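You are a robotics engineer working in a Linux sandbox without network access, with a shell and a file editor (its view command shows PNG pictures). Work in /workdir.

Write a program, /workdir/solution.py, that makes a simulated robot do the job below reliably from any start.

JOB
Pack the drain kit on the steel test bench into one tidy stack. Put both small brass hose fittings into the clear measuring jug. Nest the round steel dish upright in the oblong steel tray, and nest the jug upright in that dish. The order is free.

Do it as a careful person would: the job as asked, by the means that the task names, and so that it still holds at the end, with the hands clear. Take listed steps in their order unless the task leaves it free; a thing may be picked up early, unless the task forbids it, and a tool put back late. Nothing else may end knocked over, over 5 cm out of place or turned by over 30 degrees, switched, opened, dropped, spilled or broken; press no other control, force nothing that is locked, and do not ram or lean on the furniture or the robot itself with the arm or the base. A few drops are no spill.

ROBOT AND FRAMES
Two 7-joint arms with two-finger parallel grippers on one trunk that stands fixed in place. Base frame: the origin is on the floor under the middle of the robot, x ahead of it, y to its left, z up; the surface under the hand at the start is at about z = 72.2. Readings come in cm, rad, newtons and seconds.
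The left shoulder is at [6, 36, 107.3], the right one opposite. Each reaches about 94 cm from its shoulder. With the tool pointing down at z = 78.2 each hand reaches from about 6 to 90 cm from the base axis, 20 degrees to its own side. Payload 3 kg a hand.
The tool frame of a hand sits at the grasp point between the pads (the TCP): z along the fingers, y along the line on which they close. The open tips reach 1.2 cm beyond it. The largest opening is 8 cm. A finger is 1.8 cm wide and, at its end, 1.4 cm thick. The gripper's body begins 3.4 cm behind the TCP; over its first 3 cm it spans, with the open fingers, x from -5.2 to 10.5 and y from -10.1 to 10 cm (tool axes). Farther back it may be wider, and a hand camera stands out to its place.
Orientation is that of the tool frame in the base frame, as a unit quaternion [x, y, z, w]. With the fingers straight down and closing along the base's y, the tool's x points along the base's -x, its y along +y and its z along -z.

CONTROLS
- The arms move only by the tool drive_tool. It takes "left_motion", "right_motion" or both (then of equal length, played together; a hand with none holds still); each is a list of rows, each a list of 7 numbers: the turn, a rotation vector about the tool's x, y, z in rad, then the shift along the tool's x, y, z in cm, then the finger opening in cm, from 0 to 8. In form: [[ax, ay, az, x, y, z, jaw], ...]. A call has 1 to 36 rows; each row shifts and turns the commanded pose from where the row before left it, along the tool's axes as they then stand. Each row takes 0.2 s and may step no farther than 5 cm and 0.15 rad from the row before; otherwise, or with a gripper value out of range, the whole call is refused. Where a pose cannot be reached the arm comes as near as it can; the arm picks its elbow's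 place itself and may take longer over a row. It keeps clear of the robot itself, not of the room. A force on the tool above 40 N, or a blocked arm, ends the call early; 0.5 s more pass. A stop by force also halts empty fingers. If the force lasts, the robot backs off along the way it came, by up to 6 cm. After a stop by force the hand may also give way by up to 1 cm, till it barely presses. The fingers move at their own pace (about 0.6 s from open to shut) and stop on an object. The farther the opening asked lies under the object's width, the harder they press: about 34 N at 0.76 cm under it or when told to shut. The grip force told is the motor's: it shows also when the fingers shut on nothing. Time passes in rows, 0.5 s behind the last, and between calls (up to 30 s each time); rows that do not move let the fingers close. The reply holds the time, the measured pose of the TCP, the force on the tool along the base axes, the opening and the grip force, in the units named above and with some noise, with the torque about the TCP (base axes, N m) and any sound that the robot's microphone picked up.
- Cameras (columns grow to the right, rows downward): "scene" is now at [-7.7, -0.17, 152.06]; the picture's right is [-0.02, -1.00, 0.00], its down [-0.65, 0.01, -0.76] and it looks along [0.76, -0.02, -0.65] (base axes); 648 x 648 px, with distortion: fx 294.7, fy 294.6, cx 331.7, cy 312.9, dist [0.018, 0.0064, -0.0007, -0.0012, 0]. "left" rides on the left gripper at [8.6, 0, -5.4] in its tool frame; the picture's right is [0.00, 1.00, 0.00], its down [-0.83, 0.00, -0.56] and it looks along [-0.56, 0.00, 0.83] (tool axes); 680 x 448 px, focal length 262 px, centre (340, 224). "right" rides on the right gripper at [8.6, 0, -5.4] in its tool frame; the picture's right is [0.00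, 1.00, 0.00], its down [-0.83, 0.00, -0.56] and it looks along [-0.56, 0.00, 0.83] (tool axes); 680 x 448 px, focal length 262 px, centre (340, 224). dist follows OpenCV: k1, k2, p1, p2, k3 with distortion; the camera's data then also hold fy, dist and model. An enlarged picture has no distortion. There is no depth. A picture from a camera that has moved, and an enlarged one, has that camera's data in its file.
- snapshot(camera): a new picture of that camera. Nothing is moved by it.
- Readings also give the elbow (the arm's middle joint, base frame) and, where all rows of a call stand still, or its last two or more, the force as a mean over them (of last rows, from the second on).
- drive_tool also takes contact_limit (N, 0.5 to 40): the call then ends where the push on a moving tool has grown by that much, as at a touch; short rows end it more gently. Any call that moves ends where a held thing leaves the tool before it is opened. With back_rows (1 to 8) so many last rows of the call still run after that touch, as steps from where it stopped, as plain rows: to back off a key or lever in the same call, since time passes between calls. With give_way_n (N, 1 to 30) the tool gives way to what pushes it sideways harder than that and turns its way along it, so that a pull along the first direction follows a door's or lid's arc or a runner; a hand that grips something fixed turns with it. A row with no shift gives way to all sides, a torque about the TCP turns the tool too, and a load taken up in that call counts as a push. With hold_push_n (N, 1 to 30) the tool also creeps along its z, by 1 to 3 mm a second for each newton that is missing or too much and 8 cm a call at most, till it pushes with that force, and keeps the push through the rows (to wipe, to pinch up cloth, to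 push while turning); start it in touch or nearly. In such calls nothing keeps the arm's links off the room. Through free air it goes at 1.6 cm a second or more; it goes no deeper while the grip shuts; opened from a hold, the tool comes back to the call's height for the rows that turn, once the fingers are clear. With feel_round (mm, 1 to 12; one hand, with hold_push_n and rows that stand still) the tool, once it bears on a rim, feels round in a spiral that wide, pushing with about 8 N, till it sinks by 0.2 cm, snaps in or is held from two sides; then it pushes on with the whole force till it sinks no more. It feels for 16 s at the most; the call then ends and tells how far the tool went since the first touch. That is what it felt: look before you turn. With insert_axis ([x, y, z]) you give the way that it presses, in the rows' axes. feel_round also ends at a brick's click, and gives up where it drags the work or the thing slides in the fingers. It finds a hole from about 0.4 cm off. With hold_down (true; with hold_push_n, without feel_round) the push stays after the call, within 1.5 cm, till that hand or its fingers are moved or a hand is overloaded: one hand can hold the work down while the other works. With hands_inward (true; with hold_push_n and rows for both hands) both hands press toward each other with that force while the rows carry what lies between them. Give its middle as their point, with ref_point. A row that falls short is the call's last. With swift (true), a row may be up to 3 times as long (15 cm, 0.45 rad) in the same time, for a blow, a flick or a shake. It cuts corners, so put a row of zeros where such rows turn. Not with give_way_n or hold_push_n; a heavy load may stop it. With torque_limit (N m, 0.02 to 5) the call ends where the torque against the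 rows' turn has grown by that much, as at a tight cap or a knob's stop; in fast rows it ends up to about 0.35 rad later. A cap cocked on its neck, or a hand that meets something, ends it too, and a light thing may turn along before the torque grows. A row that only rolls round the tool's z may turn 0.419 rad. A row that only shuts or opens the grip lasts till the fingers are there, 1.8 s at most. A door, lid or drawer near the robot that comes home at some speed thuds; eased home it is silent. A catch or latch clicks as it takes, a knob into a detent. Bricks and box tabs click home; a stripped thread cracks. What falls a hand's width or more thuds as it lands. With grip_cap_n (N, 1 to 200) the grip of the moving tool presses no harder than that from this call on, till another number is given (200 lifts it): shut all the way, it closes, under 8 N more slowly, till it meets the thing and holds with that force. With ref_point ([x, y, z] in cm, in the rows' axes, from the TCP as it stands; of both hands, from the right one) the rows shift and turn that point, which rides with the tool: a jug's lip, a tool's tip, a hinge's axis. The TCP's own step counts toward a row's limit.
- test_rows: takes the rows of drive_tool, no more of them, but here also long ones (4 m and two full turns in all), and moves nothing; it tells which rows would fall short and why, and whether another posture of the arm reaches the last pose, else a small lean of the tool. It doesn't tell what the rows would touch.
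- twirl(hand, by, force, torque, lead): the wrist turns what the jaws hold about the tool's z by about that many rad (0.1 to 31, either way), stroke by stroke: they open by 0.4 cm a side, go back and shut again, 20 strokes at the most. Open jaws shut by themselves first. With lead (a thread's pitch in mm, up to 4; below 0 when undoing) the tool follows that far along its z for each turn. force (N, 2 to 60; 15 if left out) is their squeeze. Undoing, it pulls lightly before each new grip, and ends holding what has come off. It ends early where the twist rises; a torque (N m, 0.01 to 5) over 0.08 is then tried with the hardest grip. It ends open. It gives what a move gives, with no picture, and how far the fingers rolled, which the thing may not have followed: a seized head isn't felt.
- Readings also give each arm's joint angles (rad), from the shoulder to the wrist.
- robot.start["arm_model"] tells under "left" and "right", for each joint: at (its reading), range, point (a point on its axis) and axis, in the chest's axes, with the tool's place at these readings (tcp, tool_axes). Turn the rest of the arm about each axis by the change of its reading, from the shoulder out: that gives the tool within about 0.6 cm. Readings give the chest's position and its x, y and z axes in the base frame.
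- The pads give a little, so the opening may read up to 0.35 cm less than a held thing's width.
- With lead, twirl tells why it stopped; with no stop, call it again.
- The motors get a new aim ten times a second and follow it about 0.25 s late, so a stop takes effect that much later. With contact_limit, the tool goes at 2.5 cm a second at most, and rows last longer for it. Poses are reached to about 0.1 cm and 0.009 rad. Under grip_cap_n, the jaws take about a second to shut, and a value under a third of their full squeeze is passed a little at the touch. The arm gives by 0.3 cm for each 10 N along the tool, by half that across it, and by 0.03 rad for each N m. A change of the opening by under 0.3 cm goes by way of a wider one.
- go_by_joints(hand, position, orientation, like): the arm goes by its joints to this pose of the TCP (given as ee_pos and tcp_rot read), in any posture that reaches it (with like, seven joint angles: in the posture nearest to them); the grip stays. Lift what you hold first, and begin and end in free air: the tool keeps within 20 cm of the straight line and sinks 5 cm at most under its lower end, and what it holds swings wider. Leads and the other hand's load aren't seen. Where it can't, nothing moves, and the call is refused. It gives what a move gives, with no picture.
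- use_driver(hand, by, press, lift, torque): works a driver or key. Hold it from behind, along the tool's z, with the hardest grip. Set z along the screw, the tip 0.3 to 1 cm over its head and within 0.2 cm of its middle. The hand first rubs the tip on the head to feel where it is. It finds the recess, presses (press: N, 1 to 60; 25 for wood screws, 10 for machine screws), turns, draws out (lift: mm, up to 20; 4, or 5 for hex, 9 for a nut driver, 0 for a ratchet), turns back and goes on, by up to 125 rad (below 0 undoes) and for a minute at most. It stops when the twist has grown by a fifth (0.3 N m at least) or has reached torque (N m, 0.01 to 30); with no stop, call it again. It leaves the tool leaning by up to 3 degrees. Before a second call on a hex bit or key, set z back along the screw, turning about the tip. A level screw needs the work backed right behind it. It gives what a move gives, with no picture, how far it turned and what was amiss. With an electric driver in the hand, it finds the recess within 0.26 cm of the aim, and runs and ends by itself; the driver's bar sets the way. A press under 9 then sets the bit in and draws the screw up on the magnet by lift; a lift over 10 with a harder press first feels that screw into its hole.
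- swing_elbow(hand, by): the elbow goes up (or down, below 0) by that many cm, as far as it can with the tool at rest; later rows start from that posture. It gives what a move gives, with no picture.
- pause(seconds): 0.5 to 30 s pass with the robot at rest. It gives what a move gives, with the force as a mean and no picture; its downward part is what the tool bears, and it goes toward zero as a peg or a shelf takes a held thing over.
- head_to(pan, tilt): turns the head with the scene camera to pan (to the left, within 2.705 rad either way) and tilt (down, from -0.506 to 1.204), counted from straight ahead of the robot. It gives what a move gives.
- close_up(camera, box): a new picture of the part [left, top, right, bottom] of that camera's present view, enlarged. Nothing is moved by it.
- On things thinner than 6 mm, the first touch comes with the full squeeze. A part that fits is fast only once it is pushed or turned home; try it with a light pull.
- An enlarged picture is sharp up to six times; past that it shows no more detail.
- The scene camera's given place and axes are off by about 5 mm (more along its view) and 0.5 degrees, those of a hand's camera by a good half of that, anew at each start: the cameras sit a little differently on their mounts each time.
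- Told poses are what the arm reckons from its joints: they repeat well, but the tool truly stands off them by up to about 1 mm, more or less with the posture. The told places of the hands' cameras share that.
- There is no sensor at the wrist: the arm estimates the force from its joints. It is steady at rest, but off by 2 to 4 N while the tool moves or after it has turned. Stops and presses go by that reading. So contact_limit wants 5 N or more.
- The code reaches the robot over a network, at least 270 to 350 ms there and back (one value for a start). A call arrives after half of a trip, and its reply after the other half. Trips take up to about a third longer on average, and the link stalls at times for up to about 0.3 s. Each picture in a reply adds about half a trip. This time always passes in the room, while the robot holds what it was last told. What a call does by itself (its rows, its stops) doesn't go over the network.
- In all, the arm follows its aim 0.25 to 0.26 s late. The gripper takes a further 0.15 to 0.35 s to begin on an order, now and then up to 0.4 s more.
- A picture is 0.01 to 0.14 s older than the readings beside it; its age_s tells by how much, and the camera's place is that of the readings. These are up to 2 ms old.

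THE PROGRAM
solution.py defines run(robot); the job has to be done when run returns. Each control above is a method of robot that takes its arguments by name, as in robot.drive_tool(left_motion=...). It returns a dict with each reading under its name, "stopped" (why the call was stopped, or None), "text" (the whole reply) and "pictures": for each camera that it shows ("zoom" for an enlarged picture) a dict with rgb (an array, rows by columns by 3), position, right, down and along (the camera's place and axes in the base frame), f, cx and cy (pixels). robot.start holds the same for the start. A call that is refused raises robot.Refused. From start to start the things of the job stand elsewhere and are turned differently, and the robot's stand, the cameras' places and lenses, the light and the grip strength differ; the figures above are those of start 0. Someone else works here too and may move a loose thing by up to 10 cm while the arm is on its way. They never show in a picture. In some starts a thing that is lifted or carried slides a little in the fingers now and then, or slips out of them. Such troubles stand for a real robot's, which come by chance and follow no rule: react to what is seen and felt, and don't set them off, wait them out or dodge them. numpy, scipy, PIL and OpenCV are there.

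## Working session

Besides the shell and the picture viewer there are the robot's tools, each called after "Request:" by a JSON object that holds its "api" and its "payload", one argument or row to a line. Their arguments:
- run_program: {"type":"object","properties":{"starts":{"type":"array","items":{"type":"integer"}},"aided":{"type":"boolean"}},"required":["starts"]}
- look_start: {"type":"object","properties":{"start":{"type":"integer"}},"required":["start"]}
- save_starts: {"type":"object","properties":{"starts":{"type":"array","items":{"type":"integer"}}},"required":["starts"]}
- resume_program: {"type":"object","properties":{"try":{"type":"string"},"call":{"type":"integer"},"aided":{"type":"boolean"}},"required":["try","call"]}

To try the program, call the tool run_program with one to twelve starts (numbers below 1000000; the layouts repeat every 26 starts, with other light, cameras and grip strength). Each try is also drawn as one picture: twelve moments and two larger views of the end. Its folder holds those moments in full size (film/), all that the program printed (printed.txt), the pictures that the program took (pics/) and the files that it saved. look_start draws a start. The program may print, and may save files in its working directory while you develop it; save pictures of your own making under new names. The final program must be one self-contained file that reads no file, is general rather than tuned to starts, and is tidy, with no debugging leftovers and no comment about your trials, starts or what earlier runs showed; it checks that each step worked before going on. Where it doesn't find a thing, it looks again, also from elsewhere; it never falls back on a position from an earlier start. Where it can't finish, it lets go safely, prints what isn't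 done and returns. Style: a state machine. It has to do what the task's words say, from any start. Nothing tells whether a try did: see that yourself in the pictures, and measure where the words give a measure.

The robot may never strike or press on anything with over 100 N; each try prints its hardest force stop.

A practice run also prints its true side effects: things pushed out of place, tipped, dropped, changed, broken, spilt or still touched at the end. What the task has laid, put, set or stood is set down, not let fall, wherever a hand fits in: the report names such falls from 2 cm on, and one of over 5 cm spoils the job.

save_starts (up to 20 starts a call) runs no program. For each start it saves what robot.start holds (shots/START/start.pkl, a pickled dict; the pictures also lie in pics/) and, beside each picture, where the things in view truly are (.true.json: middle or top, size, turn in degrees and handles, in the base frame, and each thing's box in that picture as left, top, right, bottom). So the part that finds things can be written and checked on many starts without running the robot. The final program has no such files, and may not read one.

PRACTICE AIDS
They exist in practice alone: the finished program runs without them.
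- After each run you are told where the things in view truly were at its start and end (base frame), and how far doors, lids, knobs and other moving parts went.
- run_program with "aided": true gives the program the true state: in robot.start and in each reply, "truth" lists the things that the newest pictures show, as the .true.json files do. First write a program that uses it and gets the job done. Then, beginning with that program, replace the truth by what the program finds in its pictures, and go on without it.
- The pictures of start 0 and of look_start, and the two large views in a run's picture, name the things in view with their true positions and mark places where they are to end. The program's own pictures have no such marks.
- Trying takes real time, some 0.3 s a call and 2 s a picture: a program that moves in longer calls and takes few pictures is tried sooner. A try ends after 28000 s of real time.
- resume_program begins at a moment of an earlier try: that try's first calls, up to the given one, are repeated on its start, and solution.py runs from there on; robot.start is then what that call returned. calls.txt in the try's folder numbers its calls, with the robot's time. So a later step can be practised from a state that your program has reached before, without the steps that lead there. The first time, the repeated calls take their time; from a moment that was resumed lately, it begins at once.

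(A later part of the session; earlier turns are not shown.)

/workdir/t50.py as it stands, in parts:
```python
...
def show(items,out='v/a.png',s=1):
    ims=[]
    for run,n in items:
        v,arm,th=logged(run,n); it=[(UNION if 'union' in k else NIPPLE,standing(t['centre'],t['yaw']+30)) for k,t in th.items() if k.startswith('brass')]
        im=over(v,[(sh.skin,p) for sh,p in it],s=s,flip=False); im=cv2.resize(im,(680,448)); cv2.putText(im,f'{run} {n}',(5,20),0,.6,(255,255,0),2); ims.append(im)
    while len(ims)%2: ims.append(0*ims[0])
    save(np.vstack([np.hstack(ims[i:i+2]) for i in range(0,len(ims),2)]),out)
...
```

```bash
cd /workdir && cat parts/8_job.py
```

```text
# ---------------------------------------------------------------- the job

class Job:
    """A state machine: each state does one step, checks it, and returns the state that comes next."""
    LOOKOUTS = ((4, 45, -3), (12, 56, 10), (2, 30, -18))
    MOST_MISHAPS, MOST_STEPS = 14, 240
    EASY_COST, EASY_REACH = 8.0, 72.0
    LEVEL = 6.5

    def __init__(self, robot):
        self.link = Link(robot)
        self.arms = [Arm(self.link, side) for side in ("left", "right")]
        self.scene = Scene(self.link, self.arms)
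        self.overview = None           # a picture of the bench from the head
        self.thing = None              # what is being moved
        self.receiver = None           # what it goes into; None sets it aside on the bench
        self.keep_from = []            # places and distances that a thing that is set aside should keep
        self.plan = None               # the grip that is under way, to take the thing or to let it go
        self.hold = None               # the tool's pose in the thing's frame, while it is held
        self.failed = []               # tool poses that came to nothing
        self.trim = np.zeros(3)        # how far off the tray's middle, as it is seen, the dish is set down
        self.fumbles = 0               # mishaps since the thing was taken
        self.packed = 0                # fittings in the jug
        self.counted = False           # whether the jug was looked into since the last survey
        self.surveys = self.mishaps = self.stackings = 0

    def run(self):
        state, history = self.first_look, []
        for _ in range(self.MOST_STEPS):
            history.append(state)
            try:
                if history[-6:] == 6 * [state]:
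                    raise Mishap("it does not settle")
                state = state()
            except Mishap as mishap:
                print(f"{state.__name__}: {mishap}")
                self.mishaps += 1
                state = self.recover
            if state is None or self.mishaps > self.MOST_MISHAPS:
                break
        self.wind_up()

    # ---- what is left to do

    @property
    def arm(self):
        return self.plan.arm

    @property
    def has_fitting(self):
        return isinstance(self.thing.shape, Fitting)

    def nested(self, thing, receiver, off_centre):
        """Whether a vessel sits level in another; after several tries, a lean that it can keep will do."""
        lean, sunk = (self.LEVEL, 1.0) if self.stackings < 6 else (17, 1.8)
        return bool(thing.pose and receiver.pose and thing.pose.tilt < lean and apart(thing.pose, receiver.pose) < off_centre
                    and abs(thing.pose.height - receiver.seat.height) < sunk)

    @property
    def dish_done(self):
        return self.nested(self.scene.dish, self.scene.tray, 2.5)

    @property
    def jug_done(self):
        return self.nested(self.scene.jug, self.scene.dish, 2.0)

    # ---- planning

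    def shunned(self, tool):
        return sum(4 * np.exp(-(length(tool.p - old.p) / 3) ** 2 - (length(tool.rotvec_to(old)) / 0.5) ** 2)
                   for old in self.failed if apart(tool, old) < 6)

    def balanced(self, placed):
        """The dish rocks on the tray's long walls: the jug goes where its weight bears between them. Also gives a cost."""
        along = self.scene.tray.pose.R[:, 1]
        overhang = placed.R @ self.scene.jug_weight @ along
        return placed.shifted(-np.clip(overhang, -0.7, 0.7) * along), min(2.0, (overhang / 0.7) ** 2)

    def across_tray(self, tool):
        """The dish is centred best with both the fingers and the camera toward an end of the tray. Gives a cost."""
        fingers, camera = self.scene.tray.pose.inverse() @ tool @ [[0, 0, 0], Arm.CAMERA]
        return 1.5 * (fingers[0] / length(fingers[:2])) ** 2 + 3 * (camera[0] / length(camera[:2])) ** 4

    def plan_release(self, arm, thing, receiver, hold, staying=False):
        """The best way to let go of a thing that is held so; staying prefers the way that it is turned now."""
        scene = self.scene
        holds = [grip.tool for grip in thing.shape.grips[2:7]] if receiver is scene.jug else [hold]
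        room = scene.room(near=scene.stacked_with(receiver) if receiver else [], without=[thing])
        places = [(receiver.seat, 0)] if receiver else self.spare_places(room, thing)
        grips = []
        for (place, cost), yaw, held in itertools.product(places, range(-180, 180, 15 if receiver else 45), holds):
            placed = Pose(place.p) @ spun(heading(arm.pose.R[:, 1]) - heading(held.R[:, 1]) + yaw)
            if receiver is scene.jug:
                cost = ((180 - held.tilt) / 15) ** 2
            elif receiver is scene.tray:
                cost = self.across_tray(placed @ held)
            elif receiver is scene.dish:
                placed, cost = self.balanced(placed)
            turning = staying * min(1.5, 3 * length(arm.pose.rotvec_to(placed @ held)))
            grips.append(Grip(placed @ held, thing.shape.let_go, cost + turning + self.shunned(placed @ held)))
        return room.cheapest(arm, grips, NO_POINTS if receiver is scene.jug else hold.inverse() @ thing.shape.skin)

    def replan_release(self, staying=False):
        plan = self.plan_release(self.arm, self.thing, self.receiver, self.hold, staying)
        if plan is None:
            raise Mishap(f"the {self.thing.name} cannot be put there as it is held")
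        self.plan = plan

    def spare_places(self, room, thing):
        """Free places on the bench: near the thing and both shoulders, but away from what it has to make room for."""
        places = []
        for spot in map(Pose, room.free_spots(min(thing.shape.reach, DISH.radius))):
            closeness = sum(max(0, distance - apart(spot, place)) for place, distance in self.keep_from)
            places.append((spot, apart(spot, thing.pose) / 20 + max(0, self.stretch(spot)) / 3 + closeness / 2))
        return sorted(places, key=lambda place: place[1])[:30]

    def plan_pick(self, thing, receiver, arms, without=(), staying=False):
        """The best grip on a thing with which the same arm can go on to put it into the receiver."""
        room, shape, best = self.scene.room(near=self.scene.stacked_with(thing), without=without), thing.shape, None
        for arm in arms:
            grips, release = [], None
            for grip in shape.grips:
                if receiver and not (release and isinstance(shape, Fitting)):
                    release = self.plan_release(arm, thing, receiver, shape.sagging(grip.tool))
                    if release is None and isinstance(shape, Fitting):
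                        break
                    if release is None:
                        continue
                for side, cost in shape.sides:
                    tool = thing.pose @ spun(side) @ grip.tool
                    turning = staying * min(2.0, (length(arm.pose.rotvec_to(tool)) / 0.8) ** 2)
                    onward = release.cost if receiver else 0
                    grips.append(Grip(tool, grip.jaw, grip.cost + cost + onward + turning + self.shunned(tool)))
            best = room.cheapest(arm, grips, bound=best.cost if best else np.inf) or best
        return best

    def stretch(self, place):
        """How far a place lies beyond the easy reach of the farther arm."""
        return max(apart(arm.base, place) for arm in self.arms) - self.EASY_REACH

    def take_on(self, thing, receiver, plan, keep_from=None):
        others = [(vessel.pose, 20) for vessel in self.scene.vessels if vessel is not thing]
        self.keep_from = [(keep_from, 30)] if keep_from else others
        self.thing, self.receiver, self.plan, self.fumbles = thing, receiver, plan, 0
        print(f"the {plan.arm.side} hand takes the {thing.name} to the {receiver.name if receiver else 'side'}")
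        return self.approach

    def fetch(self, *things):
        """Takes on bringing one of these things to where both arms get at it, the farthest first; or gives None."""
        for thing in sorted(things, key=lambda thing: -self.stretch(thing.pose)):
            if self.stretch(thing.pose) > 4 and len(self.scene.stacked_with(thing)) == 1:
                plan = self.plan_pick(thing, None, self.arms)
                if plan:
                    return self.take_on(thing, None, plan)
        return None

    def make_room(self, thing, cost):
        """Takes on setting aside a vessel that makes a thing hard to grip; gives None if none does."""
        for blocker in (self.scene.jug, self.scene.dish):
            if blocker is not thing and on_bench(blocker.pose) and apart(blocker.pose, thing.pose) < 27:
                freed = self.plan_pick(thing, None, self.arms, without=[blocker])
                aside = freed and freed.cost + 4 < cost and self.plan_pick(blocker, None, self.arms)
                if aside:
                    return self.take_on(blocker, None, aside, keep_from=thing.pose)
        return None

    def work_out(self, things, receiver):
        """Takes on the easiest of some things, or first what makes that easier; gives None if no hand can get at them."""
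        plans = [(self.plan_pick(thing, receiver, self.arms), thing) for thing in things]
        plan, thing = min(plans, key=lambda entry: entry[0].cost if entry[0] else np.inf)
        cost = plan.cost if plan else np.inf
        return ((cost > self.EASY_COST and self.make_room(thing, cost))
                or (self.take_on(thing, receiver, plan) if plan else receiver and self.fetch(thing, receiver)))

    # ---- moves that several states share

    def travel(self, arm, goal, angles, onward=()):
        """With an empty hand, over everything."""
        far = apart(arm.pose, goal) > 6
        room = self.scene.room(unsure=[thing for thing in self.scene.vessels if thing.pose and far])
        arm.move(*room.route(arm, goal, angles, onward, pace=3.0))
        if length(arm.pose.p - goal.p) > 0.5:
            arm.move(goal, **Arm.GENTLY)

    def park(self, arm):
        if length(arm.pose.p - arm.home.p) < 2:
            return
        if self.scene.bench and arm.pose.height < 33:
            self.travel(arm, arm.home, arm.home_angles)
        else:
            arm.swing(arm.home)

    def go_over(self, plan):
        for arm in self.arms:
            if arm is not plan.arm:
                self.park(arm)
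        plan.arm.jaw = plan.jaw
        self.travel(plan.arm, plan.hover, plan.angles, [plan.tool])

    def check_hold(self):
        """Makes sure that the thing is still held, and finds how it hangs."""
        low, high = self.thing.shape.held_gap
        if not low < self.arm.gap < high:
            raise Mishap(f"the {self.thing.name} is not in the fingers")
        if self.has_fitting:
            self.thing.pose = self.arm.pose @ self.hold.inverse()
        else:
            self.scene.look_in_hand(self.arm, self.thing, self.hold)
            self.hold = self.thing.pose.inverse() @ self.arm.pose
        if self.receiver is self.scene.dish:
            self.scene.look_into_jug(self.arm)

    def let_go(self):
        arm = self.arm
        arm.set_jaw(min(8.0, max(self.thing.shape.let_go, arm.gap + 0.8)))
        self.hold = None
        arm.move(self.scene.room().hover(arm.pose), step=1.5)

    # ---- states

    def first_look(self):
        views = {camera: self.scene.view(picture, camera) for camera, picture in self.link.readings["pictures"].items()}
        self.overview = views["scene"]
        return self.survey if self.scene.find_bench(list(views.values())) else self.seek_bench

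    def seek_bench(self):
        for arm in self.arms:
            self.park(arm)
        views = [self.scene.snapshot(arm.side) for arm in self.arms]
        for pan in (-0.5, 0.5, 0.0):
            self.link.call("head_to", pan=pan, tilt=0.75)
            views.append(self.scene.snapshot("scene"))
        self.overview = views[-1]
        self.scene.find_bench(views)
        return self.survey

    def survey(self):
        """Both hands look over the bench, each time from other places."""
        if self.scene.bench is None:
            return self.seek_bench
        inward, *along = self.LOOKOUTS[self.surveys % len(self.LOOKOUTS)]
        self.surveys += 1
        for arm in self.arms:
            self.park(arm)
        for arm, y in zip(self.arms, along):
            arm.swing(self.scene.bench @ Pose([inward, y, 38], pointing(0)))
        self.scene.survey(self.overview)
        self.counted = False
        return self.choose

    def choose(self):
        scene, self.plan = self.scene, None
        if self.packed < 2 and self.mishaps < 0.7 * self.MOST_MISHAPS:
            return self.choose_fitting
        if not self.dish_done:
            jug_in_the_way = apart(scene.jug.pose, scene.dish.pose) < DISH.radius
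            state = self.work_out([scene.jug], None) if jug_in_the_way else self.work_out([scene.dish], scene.tray)
        elif not self.jug_done:
            state = self.work_out([scene.jug], scene.dish)
        else:
            return None
        if not state:
            self.stackings += 2
            raise Mishap("no hand can get at the vessel that comes next")
        return state

    def choose_fitting(self):
        """Goes for the plain fittings first; where one is missing, looks into the jug and then at lesser brass."""
        scene = self.scene
        state = scene.loose_fittings and self.work_out(scene.loose_fittings, scene.jug)
        if state or not self.counted:
            return state or self.count
        if not scene.doubtful:
            raise Mishap("a fitting is not to be seen, or out of reach")
        scene.loose_fittings.append(scene.doubtful.pop(0))
        return self.choose

    def count(self):
        """A fitting that is missing may have slipped into the jug."""
        self.counted = True
        plans = [self.plan_release(arm, Thing("fitting", UNION), self.scene.jug, None) for arm in self.arms]
        for plan in sorted(filter(None, plans), key=lambda plan: plan.cost)[:1]:
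            self.go_over(plan)
            self.scene.look(plan.arm, self.scene.jug)
            self.packed = max(self.packed, self.scene.look_into_jug(plan.arm))
        return self.choose

    def approach(self):
        """Goes over the thing, looks at it from close by, and plans the grip anew."""
        arm = self.arm
        self.go_over(self.plan)
        self.scene.look(arm, self.thing)
        if self.receiver is self.scene.tray and self.dish_done:
            return self.choose
        plan = self.plan_pick(self.thing, self.receiver, [arm], staying=True)
        if plan is None or plan.cost > max(self.EASY_COST, self.plan.cost + 4):
            self.failed.append(self.plan.tool)
            return self.choose
        self.plan = plan
        settled = length(plan.hover.p - arm.pose.p) < 5 and length(arm.pose.rotvec_to(plan.hover)) < 0.7
        return self.close_in if settled else self.approach

    def close_in(self):
        """Stops just short of the thing and looks once more: it may have been moved meanwhile."""
        arm, plan, before = self.arm, self.plan, self.thing.pose
        arm.jaw = plan.jaw
        arm.move(plan.hover, plan.tool.backed(4.5), **Arm.GENTLY)
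        self.scene.look(arm, self.thing)
        shift = (self.thing.pose.p - before.p) * [1, 1, 0]
        if length(shift) > 0.6:
            arm.move(plan.hover, **Arm.GENTLY)
            return self.approach
        plan.tool = plan.tool.shifted(shift)
        return self.grasp

    def grasp(self):
        arm, low, high = self.arm, *self.thing.shape.held_gap
        try:
            arm.move(self.plan.tool.backed(4.0), self.plan.tool, **Arm.GENTLY)
        except Mishap:
            if not self.has_fitting or length(arm.pose.p - self.plan.tool.p) > 0.8:
                raise
        arm.set_jaw(0)
        if not low < arm.gap < high:
            raise Mishap(f"the fingers did not close on the {self.thing.name}")
        self.hold = self.thing.shape.sagging(self.thing.pose.inverse() @ arm.pose)
        return self.lift

    def lift(self):
        arm = self.arm
        clear = self.scene.room(without=[self.thing]).drawn_back(arm.pose, 4) if self.has_fitting else arm.pose.shifted(4 * UP)
        arm.move(clear, step=1.0)
        self.check_hold()
        self.replan_release()
        return self.carry

    def carry(self):
        """Takes the thing to just above where it goes, looks there, and comes back to this until both agree."""
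        arm, thing, receiver, scene = self.arm, self.thing, self.receiver, self.scene
        room = scene.room(without=[thing], unsure=[receiver] if receiver else [])
        arm.move(*room.route(arm, self.plan.tool, self.plan.angles, pace=1.8, load=self.hold.inverse() @ thing.shape.skin,
                             upright=None if self.has_fitting else self.hold.inverse()), step=2.0)
        self.check_hold()
        if receiver:
            scene.look(arm, receiver)
        self.replan_release(staying=True)
        if apart(arm.pose, self.plan.tool) > 1.0 or length(arm.pose.rotvec_to(self.plan.tool)) > 0.06:
            return self.carry
        return self.drop_in if receiver is scene.jug else self.perch if receiver is scene.tray else self.set_down

    def drop_in(self):
        """No hand fits into the jug: the fingers go as deep into it as they can."""
        arm, scene = self.arm, self.scene
        arm.move(Pose([*self.plan.tool.p[:2], arm.pose.p[2]], self.plan.tool.R), self.plan.tool, **Arm.GENTLY)
        self.check_hold()
        scene.loose_fittings.remove(self.thing)
        self.let_go()
        if not scene.look_into_jug(arm):
            raise Mishap("the fitting does not show in the jug")
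        self.packed += 1
        return self.choose

    def perch(self):
        """The dish rests on the tray's long walls with little to spare, so it is centred just above them."""
        arm, scene = self.arm, self.scene
        goal = self.plan.tool
        for _ in range(4):
            arm.move(goal.shifted(2.0 * UP), **Arm.GENTLY)
            goal = scene.perch_for(arm, self.hold).shifted(self.trim)
            self.hold = scene.dish.pose.inverse() @ arm.pose
            if apart(arm.pose, goal) < 0.2 and length(arm.pose.rotvec_to(goal)) < 0.025:
                break
        else:
            raise Mishap("the dish does not come to rest over the tray")
        arm.move(goal.shifted(0.5 * UP), **Arm.GENTLY)
        arm.move(goal.shifted(0.05 * UP), **Arm.GENTLY)
        return self.release

    def set_down(self):
        self.arm.move(self.plan.tool.shifted(1.1 * UP), **Arm.GENTLY)
        self.arm.touch_down(2.2, 1.8)
        return self.release

    def release(self):
        arm, scene = self.arm, self.scene
        self.thing.pose = arm.pose @ self.hold.inverse()
        self.let_go()
        self.stackings += bool(self.receiver)
        if self.receiver is scene.dish:
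            scene.look(arm, scene.dish)
        scene.look(arm, self.thing)
        if self.receiver is scene.tray and not self.dish_done:
            across = scene.tray.pose.R[:, 0]
            self.trim -= 0.15 * np.sign((scene.dish.pose.p - scene.tray.pose.p) @ across) * across
        return self.survey if self.fumbles and not self.receiver else self.choose

    def recover(self):
        """With the thing still held, tries once more and then sets it aside; else frees the hand and looks everything over."""
        if self.plan is None:
            return self.survey
        arm, (low, high) = self.arm, self.thing.shape.held_gap
        self.failed.append(self.plan.tool)
        self.fumbles += 1
        if self.hold and low < arm.gap < high:
            if self.fumbles == 2 and self.receiver:
                self.receiver, self.keep_from = None, [(self.receiver.pose, 25)]
            if self.fumbles < 4:
                self.replan_release()
                return self.carry
            self.put_down_here()
        if self.hold:
            self.thing.pose = (arm.pose @ self.hold.inverse()).levelled()
        plan, self.plan, self.hold = self.plan, None, None
        arm.set_jaw(max(plan.jaw, arm.gap))
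        arm.move(self.scene.room().drawn_back(arm.pose, 0), step=1.5)
        return self.survey

    def put_down_here(self):
        """Lowers the held thing until it bears on something."""
        with contextlib.suppress(Mishap):
            self.arm.move(self.arm.pose.shifted((1 - self.arm.pose.height) * UP), step=0.5, contact_limit=8)

    def wind_up(self):
        """Lets go safely, takes the hands away and tells what is not done."""
        try:
            if self.hold:
                self.put_down_here()
                self.let_go()
            for arm in self.arms:
                self.park(arm)
        except Mishap as mishap:
            print(f"wind_up: {mishap}")
        left = [what for what, done in (("both fittings into the jug", self.packed == 2), ("the dish into the tray", self.dish_done),
                                        ("the jug into the dish", self.jug_done)) if not done]
        left += [f"the {thing.name} upright" for thing in self.scene.vessels if thing.pose and thing.pose.tilt > self.LEVEL]
        print("Not done: " + "; ".join(left) if left else "The drain kit is packed.")


def run(robot):
    Job(robot).run()
```

```bash
cd /workdir && cat debug.py dev.py edit.py t50.py t51.py t52.py; ls runs | tail -30
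```

```text
# ======== debug only
import time as _time, pickle as _pickle
import builtins as _b
def print(*a):
    s=' '.join(map(str,a))
    with open('dbg.txt','a') as f: f.write(s+'\n')
    if not s.startswith(('#','   ','the ')): _b.print(s[:110])
np.set_printoptions(precision=2,suppress=True,linewidth=200)
_T={}; _H=set(); _F=[]; _N=[0]; _LOG=[]
def _fmt(p): return f"{p.p} y{p.yaw:.0f} t{p.tilt:.1f}"
def _true(name):
    t=_T.get({'tray':'drip tray','dish':'steel parts dish','jug':'jug'}.get(name,name))
    if not t: return None
    if name=='tray': return np.array(t['top'])-[0,0,0.4],t['yaw'],0
    if name=='dish': return np.array(t['centre'])-[0,0,2.1],t['yaw'],t['tilt']
    return np.array(t['top'])-[0,0,0.4],t['yaw'],_T.get('measuring jug',{}).get('tilt')
def _err(thing,pose=None):
    pose=pose or thing.pose
    if thing.name=='fitting':
        c=[_T[k] for k in _T if k.startswith('brass')]
        if not c: return ''
        t=min(c,key=lambda t:length(np.array(t['centre'])[:2]-pose.p[:2]))
        return f"{t['name'][11:]} err {pose.p[:2]-t['centre'][:2]} dyaw {(pose.yaw-t['yaw'])%60-30:.0f} tilt {t['tilt']}"
    t=_true(thing.name)
    if t is None: return ''
    p=pose@[0,0,2.1]-[0,0,2.1] if thing.name=='dish' else pose.p
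    return f"err {p-t[0]} truetilt {t[2]}"+(f" dyaw {wrap(pose.yaw-t[1]):.1f}" if thing.name!='dish' else '')
_call=Link.call
def _c(self,control,**a):
    _N[0]+=1
    r=_call(self,control,**a)
    for t in r.get('truth') or []:
        o=_T.get(t['name'])
        if o and 'centre' in t and length(np.subtract(o['centre'],t['centre']))>1.0 and t['name'] not in _H: print(f"   #{_N[0]} MOVED {t['name']} {o['centre']} -> {t['centre']} tilt {t.get('tilt')}")
        _T[t['name']]=t
    for k,v in r.items():
        if 'short' in k or 'out of reach' in k: print(f"   #{_N[0]} {control}: {k} {str(v)[:130]}")
    if r.get('pictures'):
        _LOG.append((_N[0],control,a,{k:v for k,v in self.readings.items() if k not in('pictures','text','arm_model')},{k:{kk:vv for kk,vv in p.items() if kk!='rgb'} for k,p in r['pictures'].items()}))
        _pickle.dump(_LOG,open('log.pkl','wb')); _pickle.dump(_F,open('fits.pkl','wb'))
    return r
Link.call=_c
def _wrap(cls,name,after):
    f=getattr(cls,name)
    def g(self,*a,**k):
        r=f(self,*a,**k); after(self,r,*a,**k); return r
    g.__name__=name; setattr(cls,name,g)
_fit=fit; _last=[]
def fit(*a,**k):
    m=_fit(*a,**k); _F.append((_N[0],type(a[0]).__name__,a[1].p,a[1].R,a[3:],k,m.pose.p,m.pose.R,m.share,m.seen)); _last.append((a[0],m)); del _last[:-40]; return m
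def _best(shape,n): 
    m=max([m for s,m in _last[-n:] if s is shape or (isinstance(s,Fitting) and isinstance(shape,Fitting))],key=lambda m:m.score); return f"sh {m.share:.2f} seen {m.seen:.2f}"
_wrap(Scene,'confirm',lambda s,r,arm,th,afresh=False: print(f"   #{_N[0]} confirm {th.name} {r} {_best(th.shape,1 if on_bench(th.pose) else 2 if th.shape is JUG else 16)} {_fmt(th.pose)} {_err(th)}"))
_wrap(Scene,'look_in_hand',lambda s,r,arm,th,hold: print(f"   #{_N[0]} in hand {th.name} {_best(th.shape,25)} {_fmt(th.pose)} {_err(th)} gap {arm.gap}"))
_wrap(Scene,'look_at_fitting',lambda s,r,arm,th: print(f"   #{_N[0]} fitting {'U' if th.shape is UNION else 'N'} {_best(th.shape,4)} {th.pose.p[:2]} {_err(th)}"))
_wrap(Scene,'settle_bench',lambda s,r,g,v: print(f"   #{_N[0]} bench {_best(BENCH,5)} {_fmt(s.bench)}"))
def _into(s,r,arm):
    o=''
    if _true('jug') and 'brass hose union' in _T and 'brass hose nipple' in _T: o='true '+str([((np.array(_T['brass hose '+k]['centre'])-_true('jug')[0])@turn('z',s.jug.pose.yaw))[:2] for k in('union','nipple')])
    print(f"   #{_N[0]} in jug {r} area {_A[0]:.1f} mid {(s.jug_weight[:2]-[.2,0])/.55} {o}")
_wrap(Scene,'look_into_jug',_into)
_A=[0]; _dg=np.digitize
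def _d(x,b,*a,**k): _A[0]=x; return _dg(x,b,*a,**k)
np.digitize=_d
_wrap(Scene,'survey',lambda s,r,o: print(f"   fittings {[(f.pose.p[:2],_err(f)) for f in s.loose_fittings]} doubtful {len(s.doubtful)} clutter {len(s.clutter)}"))
def _perch(s,r,arm,hold):
    d,t=Match(s.dish.pose,max(m.share for _,m in _last[-26:-1]),1),_last[-1][1]; rel=t.pose.inverse()@(d.pose@[0,0,2.1]); o=''
    if _true('tray') and _true('dish'):
        tt,dd=_true('tray'),_true('dish'); o=f"true {(dd[0]+[0,0,2.1]-tt[0])@turn('z',t.pose.yaw)} tilt {dd[2]}"
    print(f"   #{_N[0]} perch sh {d.share:.2f}/{t.share:.2f} seen {t.seen:.2f} rel {rel} tilt {d.pose.tilt:.1f} {o} cam {(t.pose.inverse()@(arm.pose@[8.6,0,-5.4]))} trayh {t.pose.height:.2f}")
_wrap(Scene,'perch_for',_perch)
_td=Arm.touch_down
def _t(self,*a):
    F=[]; d=self.drive
    def dd(rows,**k): d(rows,**k); F.append(round(float(self.reading('mean force')[2]),1))
    self.drive=dd
    try: r=_td(self,*a)
    finally: del self.drive
    print(f"   touch {r} {F}"); return r
Arm.touch_down=_t
def _state(name):
    f=getattr(Job,name)
    def g(self):
        t=_time.process_time(); p=self.plan; o=''
        if p and name in('approach','grasp','carry','drop_in','perch','set_down'):
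            o=f"{p.arm.side} cost {p.cost:.1f} {p.tool.p} lean {180-p.tool.tilt:.0f} yaw {heading(-p.tool.R[:,0]):.0f} jaw {p.jaw:.1f} j5 {p.angles[4]:.1f}"
        elif p: o=f"gap {p.arm.gap} F {p.arm.reading('contact_force')} at {p.arm.pose.p}"
        if name=='lift': _H.clear(); _H.update({'fitting':['brass hose union','brass hose nipple'],'jug':['brass hose union','brass hose nipple','measuring jug'],'dish':['steel parts dish'],'tray':['steel drip tray']}[self.thing.name])
        if name in('choose','recover'): _H.clear()
        if name=='wind_up': _pickle.dump(_F,open('fits.pkl','wb'))
        if name=='first_look':
            _pickle.dump({k:v for k,v in self.link.readings.items() if k!='pictures'},open('start.pkl','wb')); o=str([a.mount_error.p for a in self.arms])
        print(f"#{_N[0]} t{self.link.readings['t']:.0f} {name} {o}")
        return f(self)
    g.__name__=name; setattr(Job,name,g)
for _n in 'first_look seek_bench survey choose count approach close_in grasp lift carry drop_in perch set_down release recover wind_up'.split():
    if hasattr(Job,_n): _state(_n)
import glob,json,pickle,sys,time
src=''.join(open(f).read() for f in sorted(glob.glob('/workdir/parts/[0-9]*.py')))
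exec(compile(src,'sol','exec'),globals())
from mont import mont
def load(i):
    s=pickle.load(open(f'/workdir/shots/{i}/start.pkl','rb')); th={}
    for c in ['scene','left','right']:
        for t in json.load(open(f'/workdir/shots/{i}/pics/000_{c}.true.json'))['things']: th.setdefault(t['name'],t)
    return s,th
def pic(f):
    if f.endswith('.pkl'): return pickle.load(open(f,'rb'))['pic']
    p=json.load(open(f[:-4]+'.json')); p['rgb']=cv2.imread(f)[:,:,::-1].copy(); return p
def over(view,items,s=2,flip=True,gain=1.3):
    im=cv2.resize(np.clip(view.rgb*gain*(0.6+0.4*view.usable[...,None]),0,255).astype(np.uint8),None,fx=s,fy=s,interpolation=cv2.INTER_CUBIC)
    cols=[(255,0,0),(0,255,0),(0,128,255),(255,255,0),(255,0,255),(0,255,255)]
    for i,(sh,po) in enumerate(items):
        P=po@sh.edges(po.inverse()@view.eye)[:,:3] if isinstance(sh,Shape) else po@sh
        for u,v in view.project(P):
            if abs(u)<5000 and abs(v)<5000: cv2.circle(im,(int(round((u+.5)*s-.5)),int(round((v+.5)*s-.5))),1,cols[i%6],-1)
    return im[::-1,::-1].copy() if flip else im
def save(im,f='v/a.png'): cv2.imwrite(f,im[:,:,::-1])
def true_poses(th):
    o={}
    t=th.get('drip tray'); 
    if t: o['tray']=standing(t['top'],t['yaw'])
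    t=th.get('steel parts dish')
    if t: o['dish']=standing(t['centre'],t['yaw'],t['centre'][2]-74.3)
    t=th.get('jug')
    if t: o['jug']=standing(t['top'],t['yaw'],t['top'][2]-72.6)
    return o
np.set_printoptions(precision=2,suppress=True,linewidth=200)
SS=[(65,-58.8),(70,-58.8),(70,-38.8),(40,-58.8),(70,-53.8),(60,-38.8),(60,-58.8),(65,-53.8),(60,-58.8),(65,-48.8),(65,-48.8),(65,-53.8),(65,-48.8),(65,-53.8),(70,-53.8),(70,-58.8),(80.5,11.5),(60,-53.8),(65,-58.8),(65,-58.8),(70,-58.8),(60,-48.8),(70,-53.8),(50,-48.8),(70,-53.8),(65,-48.8)]
def true_bench(i):
    i%=26; return standing(SS[i],45 if i==16 else 0)@Pose([-14.1,24.8,0])
class FakeLink:
    def __init__(s,r): s.readings=r
def masked(p,r,cam):
    arms=[Arm(FakeLink(r),h) for h in('left','right')]
    sol=[]
    for a in arms: sol+= [a.pose@corners(b) for b in finger_boxes(a.gap)] if a.side==cam else a.solids()
    return View(p).without(*sol)
def survey(i):
    d=pickle.load(open(glob.glob(f'/workdir/runs/0[12][019]_start{i}/survey.pkl')[0],'rb')); s,th=load(i)
    V={k:masked(x['pic'],{**s,**x['r'],'pictures':s['pictures']},k) for k,x in d.items()}
    for c in('left','right','scene'): V['0'+c]=masked(s['pictures'][c],s,c)
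    return V,th
def runlog(run):
    return {e[0]:e for e in pickle.load(open(f'/workdir/runs/{run}/log.pkl','rb'))}
_ARMS={}
def run_arms(run):
    """arms of that run's start (calibrated), with a link whose readings can be set"""
    if run not in _ARMS:
        i=int(run.split('start')[1]); s,_=load(i if i<46 else i%26)
        if i>=46: s={**s,'pictures':{c:pic(f'/workdir/runs/{run}/pics/000_{c}.png') for c in('left','right')},**pickle.load(open(f'/workdir/runs/{run}/start.pkl','rb'))}
        link=FakeLink(dict(s)); _ARMS[run]=[Arm(link,h) for h in('left','right')]
    return _ARMS[run]
def logged(run,n,L=None):
    """view, arm, truth of picture call n"""
    L=L or runlog(run); _,control,a,r,pics=L[n]; k=list(pics)[0]
    F=sorted([f for f in glob.glob(f'/workdir/runs/{run}/pics/*.png') if not f.split('/')[-1].startswith('000')],key=lambda f:int(f.split('/')[-1].split('_')[0]))
    f=F[sorted(L).index(n)]
    p=dict(pics[k]); p['rgb']=cv2.imread(f)[:,:,::-1].copy()
    arms=[copy.copy(x) for x in run_arms(run)]; link=FakeLink({**arms[0].link.readings,**r})
    for x in arms: x.link=link
    cam=a['camera']
    return Scene(link,arms).view(p,cam),{x.side:x for x in arms}.get(cam),{t['name']:t for t in r.get('truth',[])}
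def sub(f,a,b):
    f='/workdir/parts/'+f if not f.endswith('debug.py') else f
    s=open(f).read(); assert s.count(a)==1,(f,a,s.count(a)); open(f,'w').write(s.replace(a,b))
def between(f,a,b,new):
    """replace from the start of a up to (not including) b"""
    f='/workdir/parts/'+f if not f.endswith('debug.py') else f
    s=open(f).read(); assert s.count(a)==1,(f,a,s.count(a)); i=s.index(a); j=s.index(b,i+1) if b else len(s)
    open(f,'w').write(s[:i]+new+s[j:])
from dev import *
def show(items,out='v/a.png',s=1):
    ims=[]
    for run,n in items:
        v,arm,th=logged(run,n); it=[(UNION if 'union' in k else NIPPLE,standing(t['centre'],t['yaw']+30)) for k,t in th.items() if k.startswith('brass')]
        im=over(v,[(sh.skin,p) for sh,p in it],s=s,flip=False); im=cv2.resize(im,(680,448)); cv2.putText(im,f'{run} {n}',(5,20),0,.6,(255,255,0),2); ims.append(im)
    while len(ims)%2: ims.append(0*ims[0])
    save(np.vstack([np.hstack(ims[i:i+2]) for i in range(0,len(ims),2)]),out)
if __name__=='__main__':
    for r in ('031_start29','031_start26','031_start27','031_start32'):
        L=open(f'runs/{r}/dbg.txt').read().split('\n')
        for i,l in enumerate(L):
            if l.startswith('close_in: no'): print(r,*[x[:150] for x in L[i-3:i+2]],sep='\n')
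    L=runlog('031_start29'); print([(n,e[1]) for n,e in L.items() if 45<n<52 or 112<n<119])
from dev import *
import os,re
# all look_at_fitting snapshots
for run in sorted(os.listdir('runs')):
    if run<'029': continue
    L=runlog(run); i=int(run.split('start')[1]); tb=true_bench(i)
    txt=open(f'runs/{run}/dbg.txt').read()
    for m in re.finditer(r'#(\d+) t\d+ close_in[^\n]*\n(?:   #\d+ MOVED[^\n]*\n)?(   #\d+ fitting|close_in: no)',txt):
        n=min(k for k in L if k>int(m[1])); v,arm,th=logged(run,n,L)
        c=min((t for k,t in th.items() if k.startswith('brass')),key=lambda t:length(np.array(t['centre'])-arm.pose.p))
        chart=Chart(standing(c['centre']),(-15,-15),(15,15),0.12)
        brass,warmer=brass_cells(v,chart,tb,1.6); brass=ndimage.binary_opening(ndimage.binary_closing(brass,iterations=2),iterations=2)
        o=[]
        for outline in cv2.findContours(np.uint8(brass), cv2.RETR_EXTERNAL, cv2.CHAIN_APPROX_SIMPLE)[0]:
            patch = cv2.fillConvexPoly(np.zeros(brass.shape, np.uint8), cv2.convexHull(outline), 1) > 0
            d=length((chart.points[patch].mean(0)-c['centre'])[:2])
            if d<4: o.append(np.array([d,*np.sort(cv2.minAreaRect(outline)[1]) * chart.cell,*np.percentile(warmer[patch],(75,90))]))
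        print(run,n,c['name'][11],'FAIL' if 'no' in m[2] else '    ','camz %.1f'%(v.eye[2]-72.2),*o)
from dev import *
a=run_arms('031_start29')[0]; ch=a.chain
obs=[([39.08,-32.95,90.14],[1.5,.76,-.41,1.59,-.17,.48,.92],[11.32,9,124.9]),([37.86,-22.23,90.38],[1.58,.52,-.5,1.97,-.21,.47,1.03],[9.81,13.91,131.1]),([36.62,-11.62,90.4],[1.59,.29,-.56,2.28,-.26,.46,1.08],[10.09,20.11,135.49]),([35.44,-1,94.42],[1.55,-.08,-.63,2.54,-.45,.57,1.14],[11.01,31.91,139.29]),([34.26,9.6,98.6],[1.44,-.52,-.68,2.74,-.63,.81,1.14],[9.8,46.58,137.92]),([33.1,20.3,102.74],[1.2,-.94,-.65,2.86,-.66,1.12,.99],[2.82,58.1,131.09])]
Q=np.array([o[1] for o in obs]); J,_,p,R=ch.forward(Q); print(J[:,3]-[o[2] for o in obs])
P=[Pose(x,r) for x,r in zip(p,R)]
def follow(q,poses,W=np.ones(7)):
    out=[]
    for pose in poses:
        for _ in range(3):
            j,ax,p,R=[x[0] for x in ch.forward(q[None])]
            miss=np.r_[pose.p-p,30*Pose(p,R).rotvec_to(pose)]; E=np.hstack([np.cross(ax,p-j),30*ax]).T
            q=q+W*(E.T@np.linalg.solve(E*W@E.T+1*np.eye(6),miss))
        out.append(q)
    return np.array(out)
way=[A.blend(B,k/4) for A,B in zip(P,P[1:]) for k in range(1,5)]
q=follow(Q[0],way)[3::4]; print(q-Q[1:]); print(ch.forward(q)[0][:,3])
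q0=ch.postures([P[0]])[0][0]; print(q0); q=follow(q0,way)[3::4]; print(ch.forward(q)[0][:,3])
print(ch.forward(ch.postures(P)[0])[0][:,3])
028_start5
028_start6
028_start8
028_start9
029_start2
029_start24
030_start12
030_start13
030_start14
030_start15
030_start17
030_start18
030_start19
030_start20
030_start21
030_start22
030_start25
031_start13
031_start26
031_start27
031_start28
031_start29
031_start30
031_start31
031_start32
031_start33
031_start34
031_start35
031_start36
032_start29
```

```bash
cd /workdir && python - <<'E'
from t50 import *
show([('031_start29',50),('031_start29',117),('031_start29',194),('031_start26',35),('031_start27',61),('031_start32',99)])
E
cat runs/031_start29/dbg.txt | cut -c1-170 | head -120
```

```text
#0 t0 first_look [array([0.42, 0.23, 0.18]), array([-0.23, -0.13,  0.25])]
   #0 bench sh 0.43 seen 1.23 [ 26.46 -34.26  72.2 ] y-0 t0.0
#0 t0 survey 
   #6 bench sh 0.50 seen 1.46 [ 25.9  -34.32  72.2 ] y-0 t0.0
   #7 confirm dish True sh 0.87 seen 1.00 [37.02 34.36 72.2 ] y0 t0.0 err [ 0.12 -0.14  0.  ] truetilt 0
   #8 confirm tray True sh 0.83 seen 0.89 [59.11 34.71 72.2 ] y85 t0.0 err [ 0.41 -0.09  0.  ] truetilt 0 dyaw -0.4
   #9 confirm jug True sh 0.60 seen 1.00 [ 33.52 -11.06  72.2 ] y-117 t0.0 err [-0.18  0.04  0.  ] truetilt 0 dyaw 3.3
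   fittings [(array([33.81,  7.16]), 'union err [ 0.01 -0.14] dyaw -25 tilt 0'), (array([ 42.01, -37.31]), 'nipple err [-0.19 -0.31] dyaw -22 tilt 0')] doubtful 2 clutter
#9 t13 choose 
the left hand takes the fitting to the jug
#9 t13 approach left cost 0.4 [33.81  7.16 74.09] lean 10 yaw -90 jaw 5.2 j5 -0.2
   #15 fitting U sh 0.53 seen 1.00 [33.65  7.3 ] union err [-0.15  0.  ] dyaw -0 tilt 0
#15 t48 close_in gap 5.21 F [0.  0.2 1.2] at [33.81  4.77 87.91]
   #16 MOVED brass hose union [33.8, 7.3, 73.7] -> [33.9, 13.1, 73.7] tilt 0
   #18 fitting U sh 0.41 seen 1.00 [33.81 13.06] union err [-0.09 -0.04] dyaw 0 tilt 0
#19 t62 approach left cost 0.6 [33.65  7.3  74.09] lean 10 yaw -65 jaw 5.2 j5 -0.1
   #23 fitting U sh 0.45 seen 1.00 [33.78 13.05] union err [-0.12 -0.05] dyaw 0 tilt 0
#23 t64 approach left cost 0.8 [33.78 13.05 74.09] lean 10 yaw -58 jaw 5.2 j5 -0.1
   #27 fitting U sh 0.44 seen 1.00 [33.79 13.09] union err [-0.11 -0.01] dyaw 0 tilt 0
#27 t68 close_in gap 5.21 F [ 0.7 -2.8 -0.2] at [35.08 10.96 87.87]
   #30 fitting U sh 0.52 seen 1.00 [33.82 13.09] union err [-0.08 -0.01] dyaw 1 tilt 0
#30 t75 grasp left cost 0.8 [33.82 13.09 74.09] lean 10 yaw -58 jaw 5.2 j5 -0.1
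#32 t81 lift gap 3.36 F [-1.1 -0.9 -0.3] at [33.84 13.1  74.08]
#33 t83 carry left cost 0.0 [ 33.52 -11.06  84.3 ] lean 0 yaw -118 jaw 4.6 j5 -0.0
   #36 confirm jug True sh 0.42 seen 0.90 [ 33.57 -11.07  72.2 ] y-123 t0.0 err [-0.13  0.03  0.  ] truetilt 0 dyaw -3.1
#36 t89 drop_in left cost 0.0 [ 33.57 -11.07  84.3 ] lean 0 yaw -118 jaw 4.6 j5 -0.0
   #40 in jug 1 area 11.3 mid [ 0.66 -0.17] true [array([ 0.64, -0.06]), array([17.07, 21.26])]
#40 t98 choose gap 4.56 F [ 2.2 -0.5 -4.1] at [ 33.57 -11.07  98.26]
the right hand takes the fitting to the jug
#40 t98 approach right cost 10.8 [ 42.08 -36.92  75.14] lean 37 yaw -100 jaw 5.2 j5 -0.8
   #48 fitting N sh 0.69 seen 1.00 [ 42.2  -37.31] nipple err [-0.   -0.31] dyaw -0 tilt 0
#48 t125 close_in gap 5.21 F [0.5 2.2 0.9] at [ 40.11 -26.28  89.53]
close_in: no fitting shows there from close by
#50 t137 recover gap 8.0 F [ 0.2  0.2 -1.1] at [ 41.19 -33.23  78.84]
#52 t140 survey 
   #59 bench sh 0.63 seen 1.04 [ 26.07 -34.92  72.2 ] y-0 t0.0
   #60 confirm dish True sh 0.80 seen 1.00 [36.99 34.36 72.2 ] y0 t0.0 err [ 0.09 -0.14  0.  ] truetilt 0
   #61 confirm tray True sh 0.88 seen 0.72 [58.89 34.78 72.2 ] y85 t0.0 err [ 0.19 -0.02  0.  ] truetilt 0 dyaw -0.1
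   #62 confirm jug True sh 0.67 seen 1.00 [ 33.75 -11.22  72.2 ] y-122 t0.0 err [ 0.05 -0.12  0.  ] truetilt 0 dyaw -1.6
   fittings [] doubtful 2 clutter 608
#62 t156 choose 
#62 t156 count 
   #67 confirm jug True sh 0.40 seen 1.00 [ 33.31 -11.38  72.2 ] y-120 t0.0 err [-0.39 -0.28  0.  ] truetilt 0 dyaw 0.0
   #68 in jug 1 area 11.1 mid [ 0.24 -0.13] true [array([ 0.63, -0.1 ]), array([18.18, 20.31])]
#68 t176 choose 
#68 t176 choose 
the left hand takes the fitting to the jug
#68 t176 approach left cost 2.2 [ 50.56 -18.19  74.  ] lean 0 yaw -160 jaw 5.2 j5 -0.0
approach: no fitting shows there from close by
#72 t183 recover gap 5.17 F [ 1.3 -0.4  1.1] at [ 50.6  -18.18  88.06]
#74 t186 survey 
   #80 bench sh 0.39 seen 1.57 [ 25.86 -34.16  72.2 ] y-0 t0.0
   #81 confirm dish True sh 0.74 seen 1.01 [37.11 34.4  72.2 ] y0 t0.0 err [ 0.21 -0.1   0.  ] truetilt 0
   #82 confirm tray True sh 0.79 seen 1.00 [59.16 34.81 72.2 ] y85 t0.0 err [0.46 0.01 0.  ] truetilt 0 dyaw -0.3
   #83 confirm jug True sh 0.74 seen 1.00 [ 33.56 -11.21  72.2 ] y-119 t0.0 err [-0.14 -0.11  0.  ] truetilt 0 dyaw 1.1
   fittings [] doubtful 3 clutter 659
#83 t198 choose 
#83 t198 count 
   #88 confirm jug True sh 0.43 seen 1.00 [ 33.27 -11.4   72.2 ] y-120 t0.0 err [-0.43 -0.3   0.  ] truetilt 0 dyaw -0.0
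   #89 in jug 1 area 11.2 mid [ 0.22 -0.12] true [array([ 0.63, -0.1 ]), array([18.16, 20.32])]
#89 t218 choose 
#89 t218 choose 
the left hand takes the fitting to the jug
#89 t218 approach left cost 2.3 [59.8   1.41 74.  ] lean 0 yaw -70 jaw 5.2 j5 -0.0
approach: no fitting shows there from close by
#93 t226 recover gap 5.17 F [-0.3  0.9  0.1] at [59.77  1.48 87.96]
#95 t229 survey 
   #101 bench sh 0.49 seen 1.47 [ 25.93 -34.37  72.2 ] y-0 t0.0
   #102 confirm dish True sh 0.84 seen 1.01 [37.01 34.35 72.2 ] y0 t0.0 err [ 0.11 -0.15  0.  ] truetilt 0
   #103 confirm tray True sh 0.86 seen 0.81 [59.12 34.72 72.2 ] y85 t0.0 err [ 0.42 -0.08  0.  ] truetilt 0 dyaw -0.3
   #104 confirm jug True sh 0.58 seen 1.00 [ 33.51 -11.05  72.2 ] y-117 t0.0 err [-0.19  0.05  0.  ] truetilt 0 dyaw 3.1
   fittings [] doubtful 2 clutter 656
#104 t240 choose 
#104 t240 count 
   #109 confirm jug True sh 0.45 seen 1.00 [ 33.3  -11.47  72.2 ] y-120 t0.0 err [-0.4  -0.37  0.  ] truetilt 0 dyaw -0.3
   #110 in jug 1 area 11.2 mid [ 0.18 -0.16] true [array([ 0.63, -0.09]), array([18.08, 20.4 ])]
#110 t258 choose 
#110 t258 choose 
the left hand takes the fitting to the jug
#110 t258 approach left cost 12.0 [ 42.02 -37.38  74.24] lean 30 yaw -30 jaw 5.2 j5 -0.5
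   #115 fitting N sh 0.62 seen 1.00 [ 42.21 -37.17] nipple err [ 0.01 -0.17] dyaw -1 tilt 0
#115 t275 close_in gap 5.17 F [-0.1 -0.7  1.7] at [ 35.93 -33.88  86.37]
close_in: no fitting shows there from close by
#117 t285 recover gap 5.17 F [ 0.4 -0.1 -2.1] at [ 40.2  -36.07  78.16]
#119 t288 survey 
survey: the left arm stopped: stopped in row 27 (left hand): the arm was blocked; the commanded pose is now the measured one
#121 t295 recover 
#121 t295 survey 
survey: the left arm stopped: stopped in row 3 (left hand): the arm was blocked; the commanded pose is now the measured one
#123 t298 recover 
#123 t298 survey 
survey: the left arm stopped: stopped in row 4 (left hand): the arm was blocked; the commanded pose is now the measured one
#125 t300 recover 
#125 t300 survey 
   #130 bench sh 0.66 seen 1.05 [ 26.12 -34.9   72.2 ] y0 t0.0
   #131 confirm dish True sh 0.80 seen 1.00 [37.01 34.36 72.2 ] y0 t0.0 err [ 0.11 -0.14  0.  ] truetilt 0
   #132 confirm tray True sh 0.84 seen 0.72 [58.96 34.92 72.2 ] y85 t0.0 err [0.26 0.12 0.  ] truetilt 0 dyaw 0.0
   #133 confirm jug True sh 0.67 seen 1.00 [ 33.77 -11.2   72.2 ] y-121 t0.0 err [ 0.07 -0.1   0.  ] truetilt 0 dyaw -0.9
   fittings [] doubtful 2 clutter 593
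#133 t309 choose 
#133 t309 count 
   #138 confirm jug True sh 0.47 seen 1.00 [ 33.27 -11.44  72.2 ] y-120 t0.0 err [-0.43 -0.34  0.  ] truetilt 0 dyaw -0.0
   #139 in jug 1 area 11.2 mid [ 0.18 -0.13] true [array([ 0.63, -0.1 ]), array([18.17, 20.32])]
#139 t328 choose 
#139 t328 choose 
the left hand takes the fitting to the jug
#139 t328 approach left cost 3.6 [ 50.51 -18.11  74.  ] lean 0 yaw 20 jaw 5.2 j5 -0.0
approach: no fitting shows there from close by
#143 t342 recover gap 5.17 F [-0.1 -1.8  0.3] at [ 50.48 -18.07  88.  ]
#145 t344 survey 
   #151 bench sh 0.40 seen 1.57 [ 25.92 -34.2   72.2 ] y0 t0.0
   #152 confirm dish True sh 0.76 seen 1.01 [37.12 34.4  72.2 ] y-0 t0.0 err [ 0.22 -0.1   0.  ] truetilt 0
   #153 confirm tray True sh 0.81 seen 1.00 [59.16 34.81 72.2 ] y85 t0.0 err [0.46 0.01 0.  ] truetilt 0 dyaw -0.3
   #154 confirm jug True sh 0.77 seen 1.00 [ 33.57 -11.21  72.2 ] y-119 t0.0 err [-0.13 -0.11  0.  ] truetilt 0 dyaw 1.1
   fittings [] doubtful 3 clutter 665
#154 t356 choose 
#154 t356 count 
   #159 confirm jug True sh 0.46 seen 1.00 [ 33.31 -11.42  72.2 ] y-120 t0.0 err [-0.39 -0.32  0.  ] truetilt 0 dyaw -0.3
   #160 in jug 1 area 11.2 mid [ 0.21 -0.15] true [array([ 0.63, -0.09]), array([18.07, 20.41])]
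#160 t376 choose 
```

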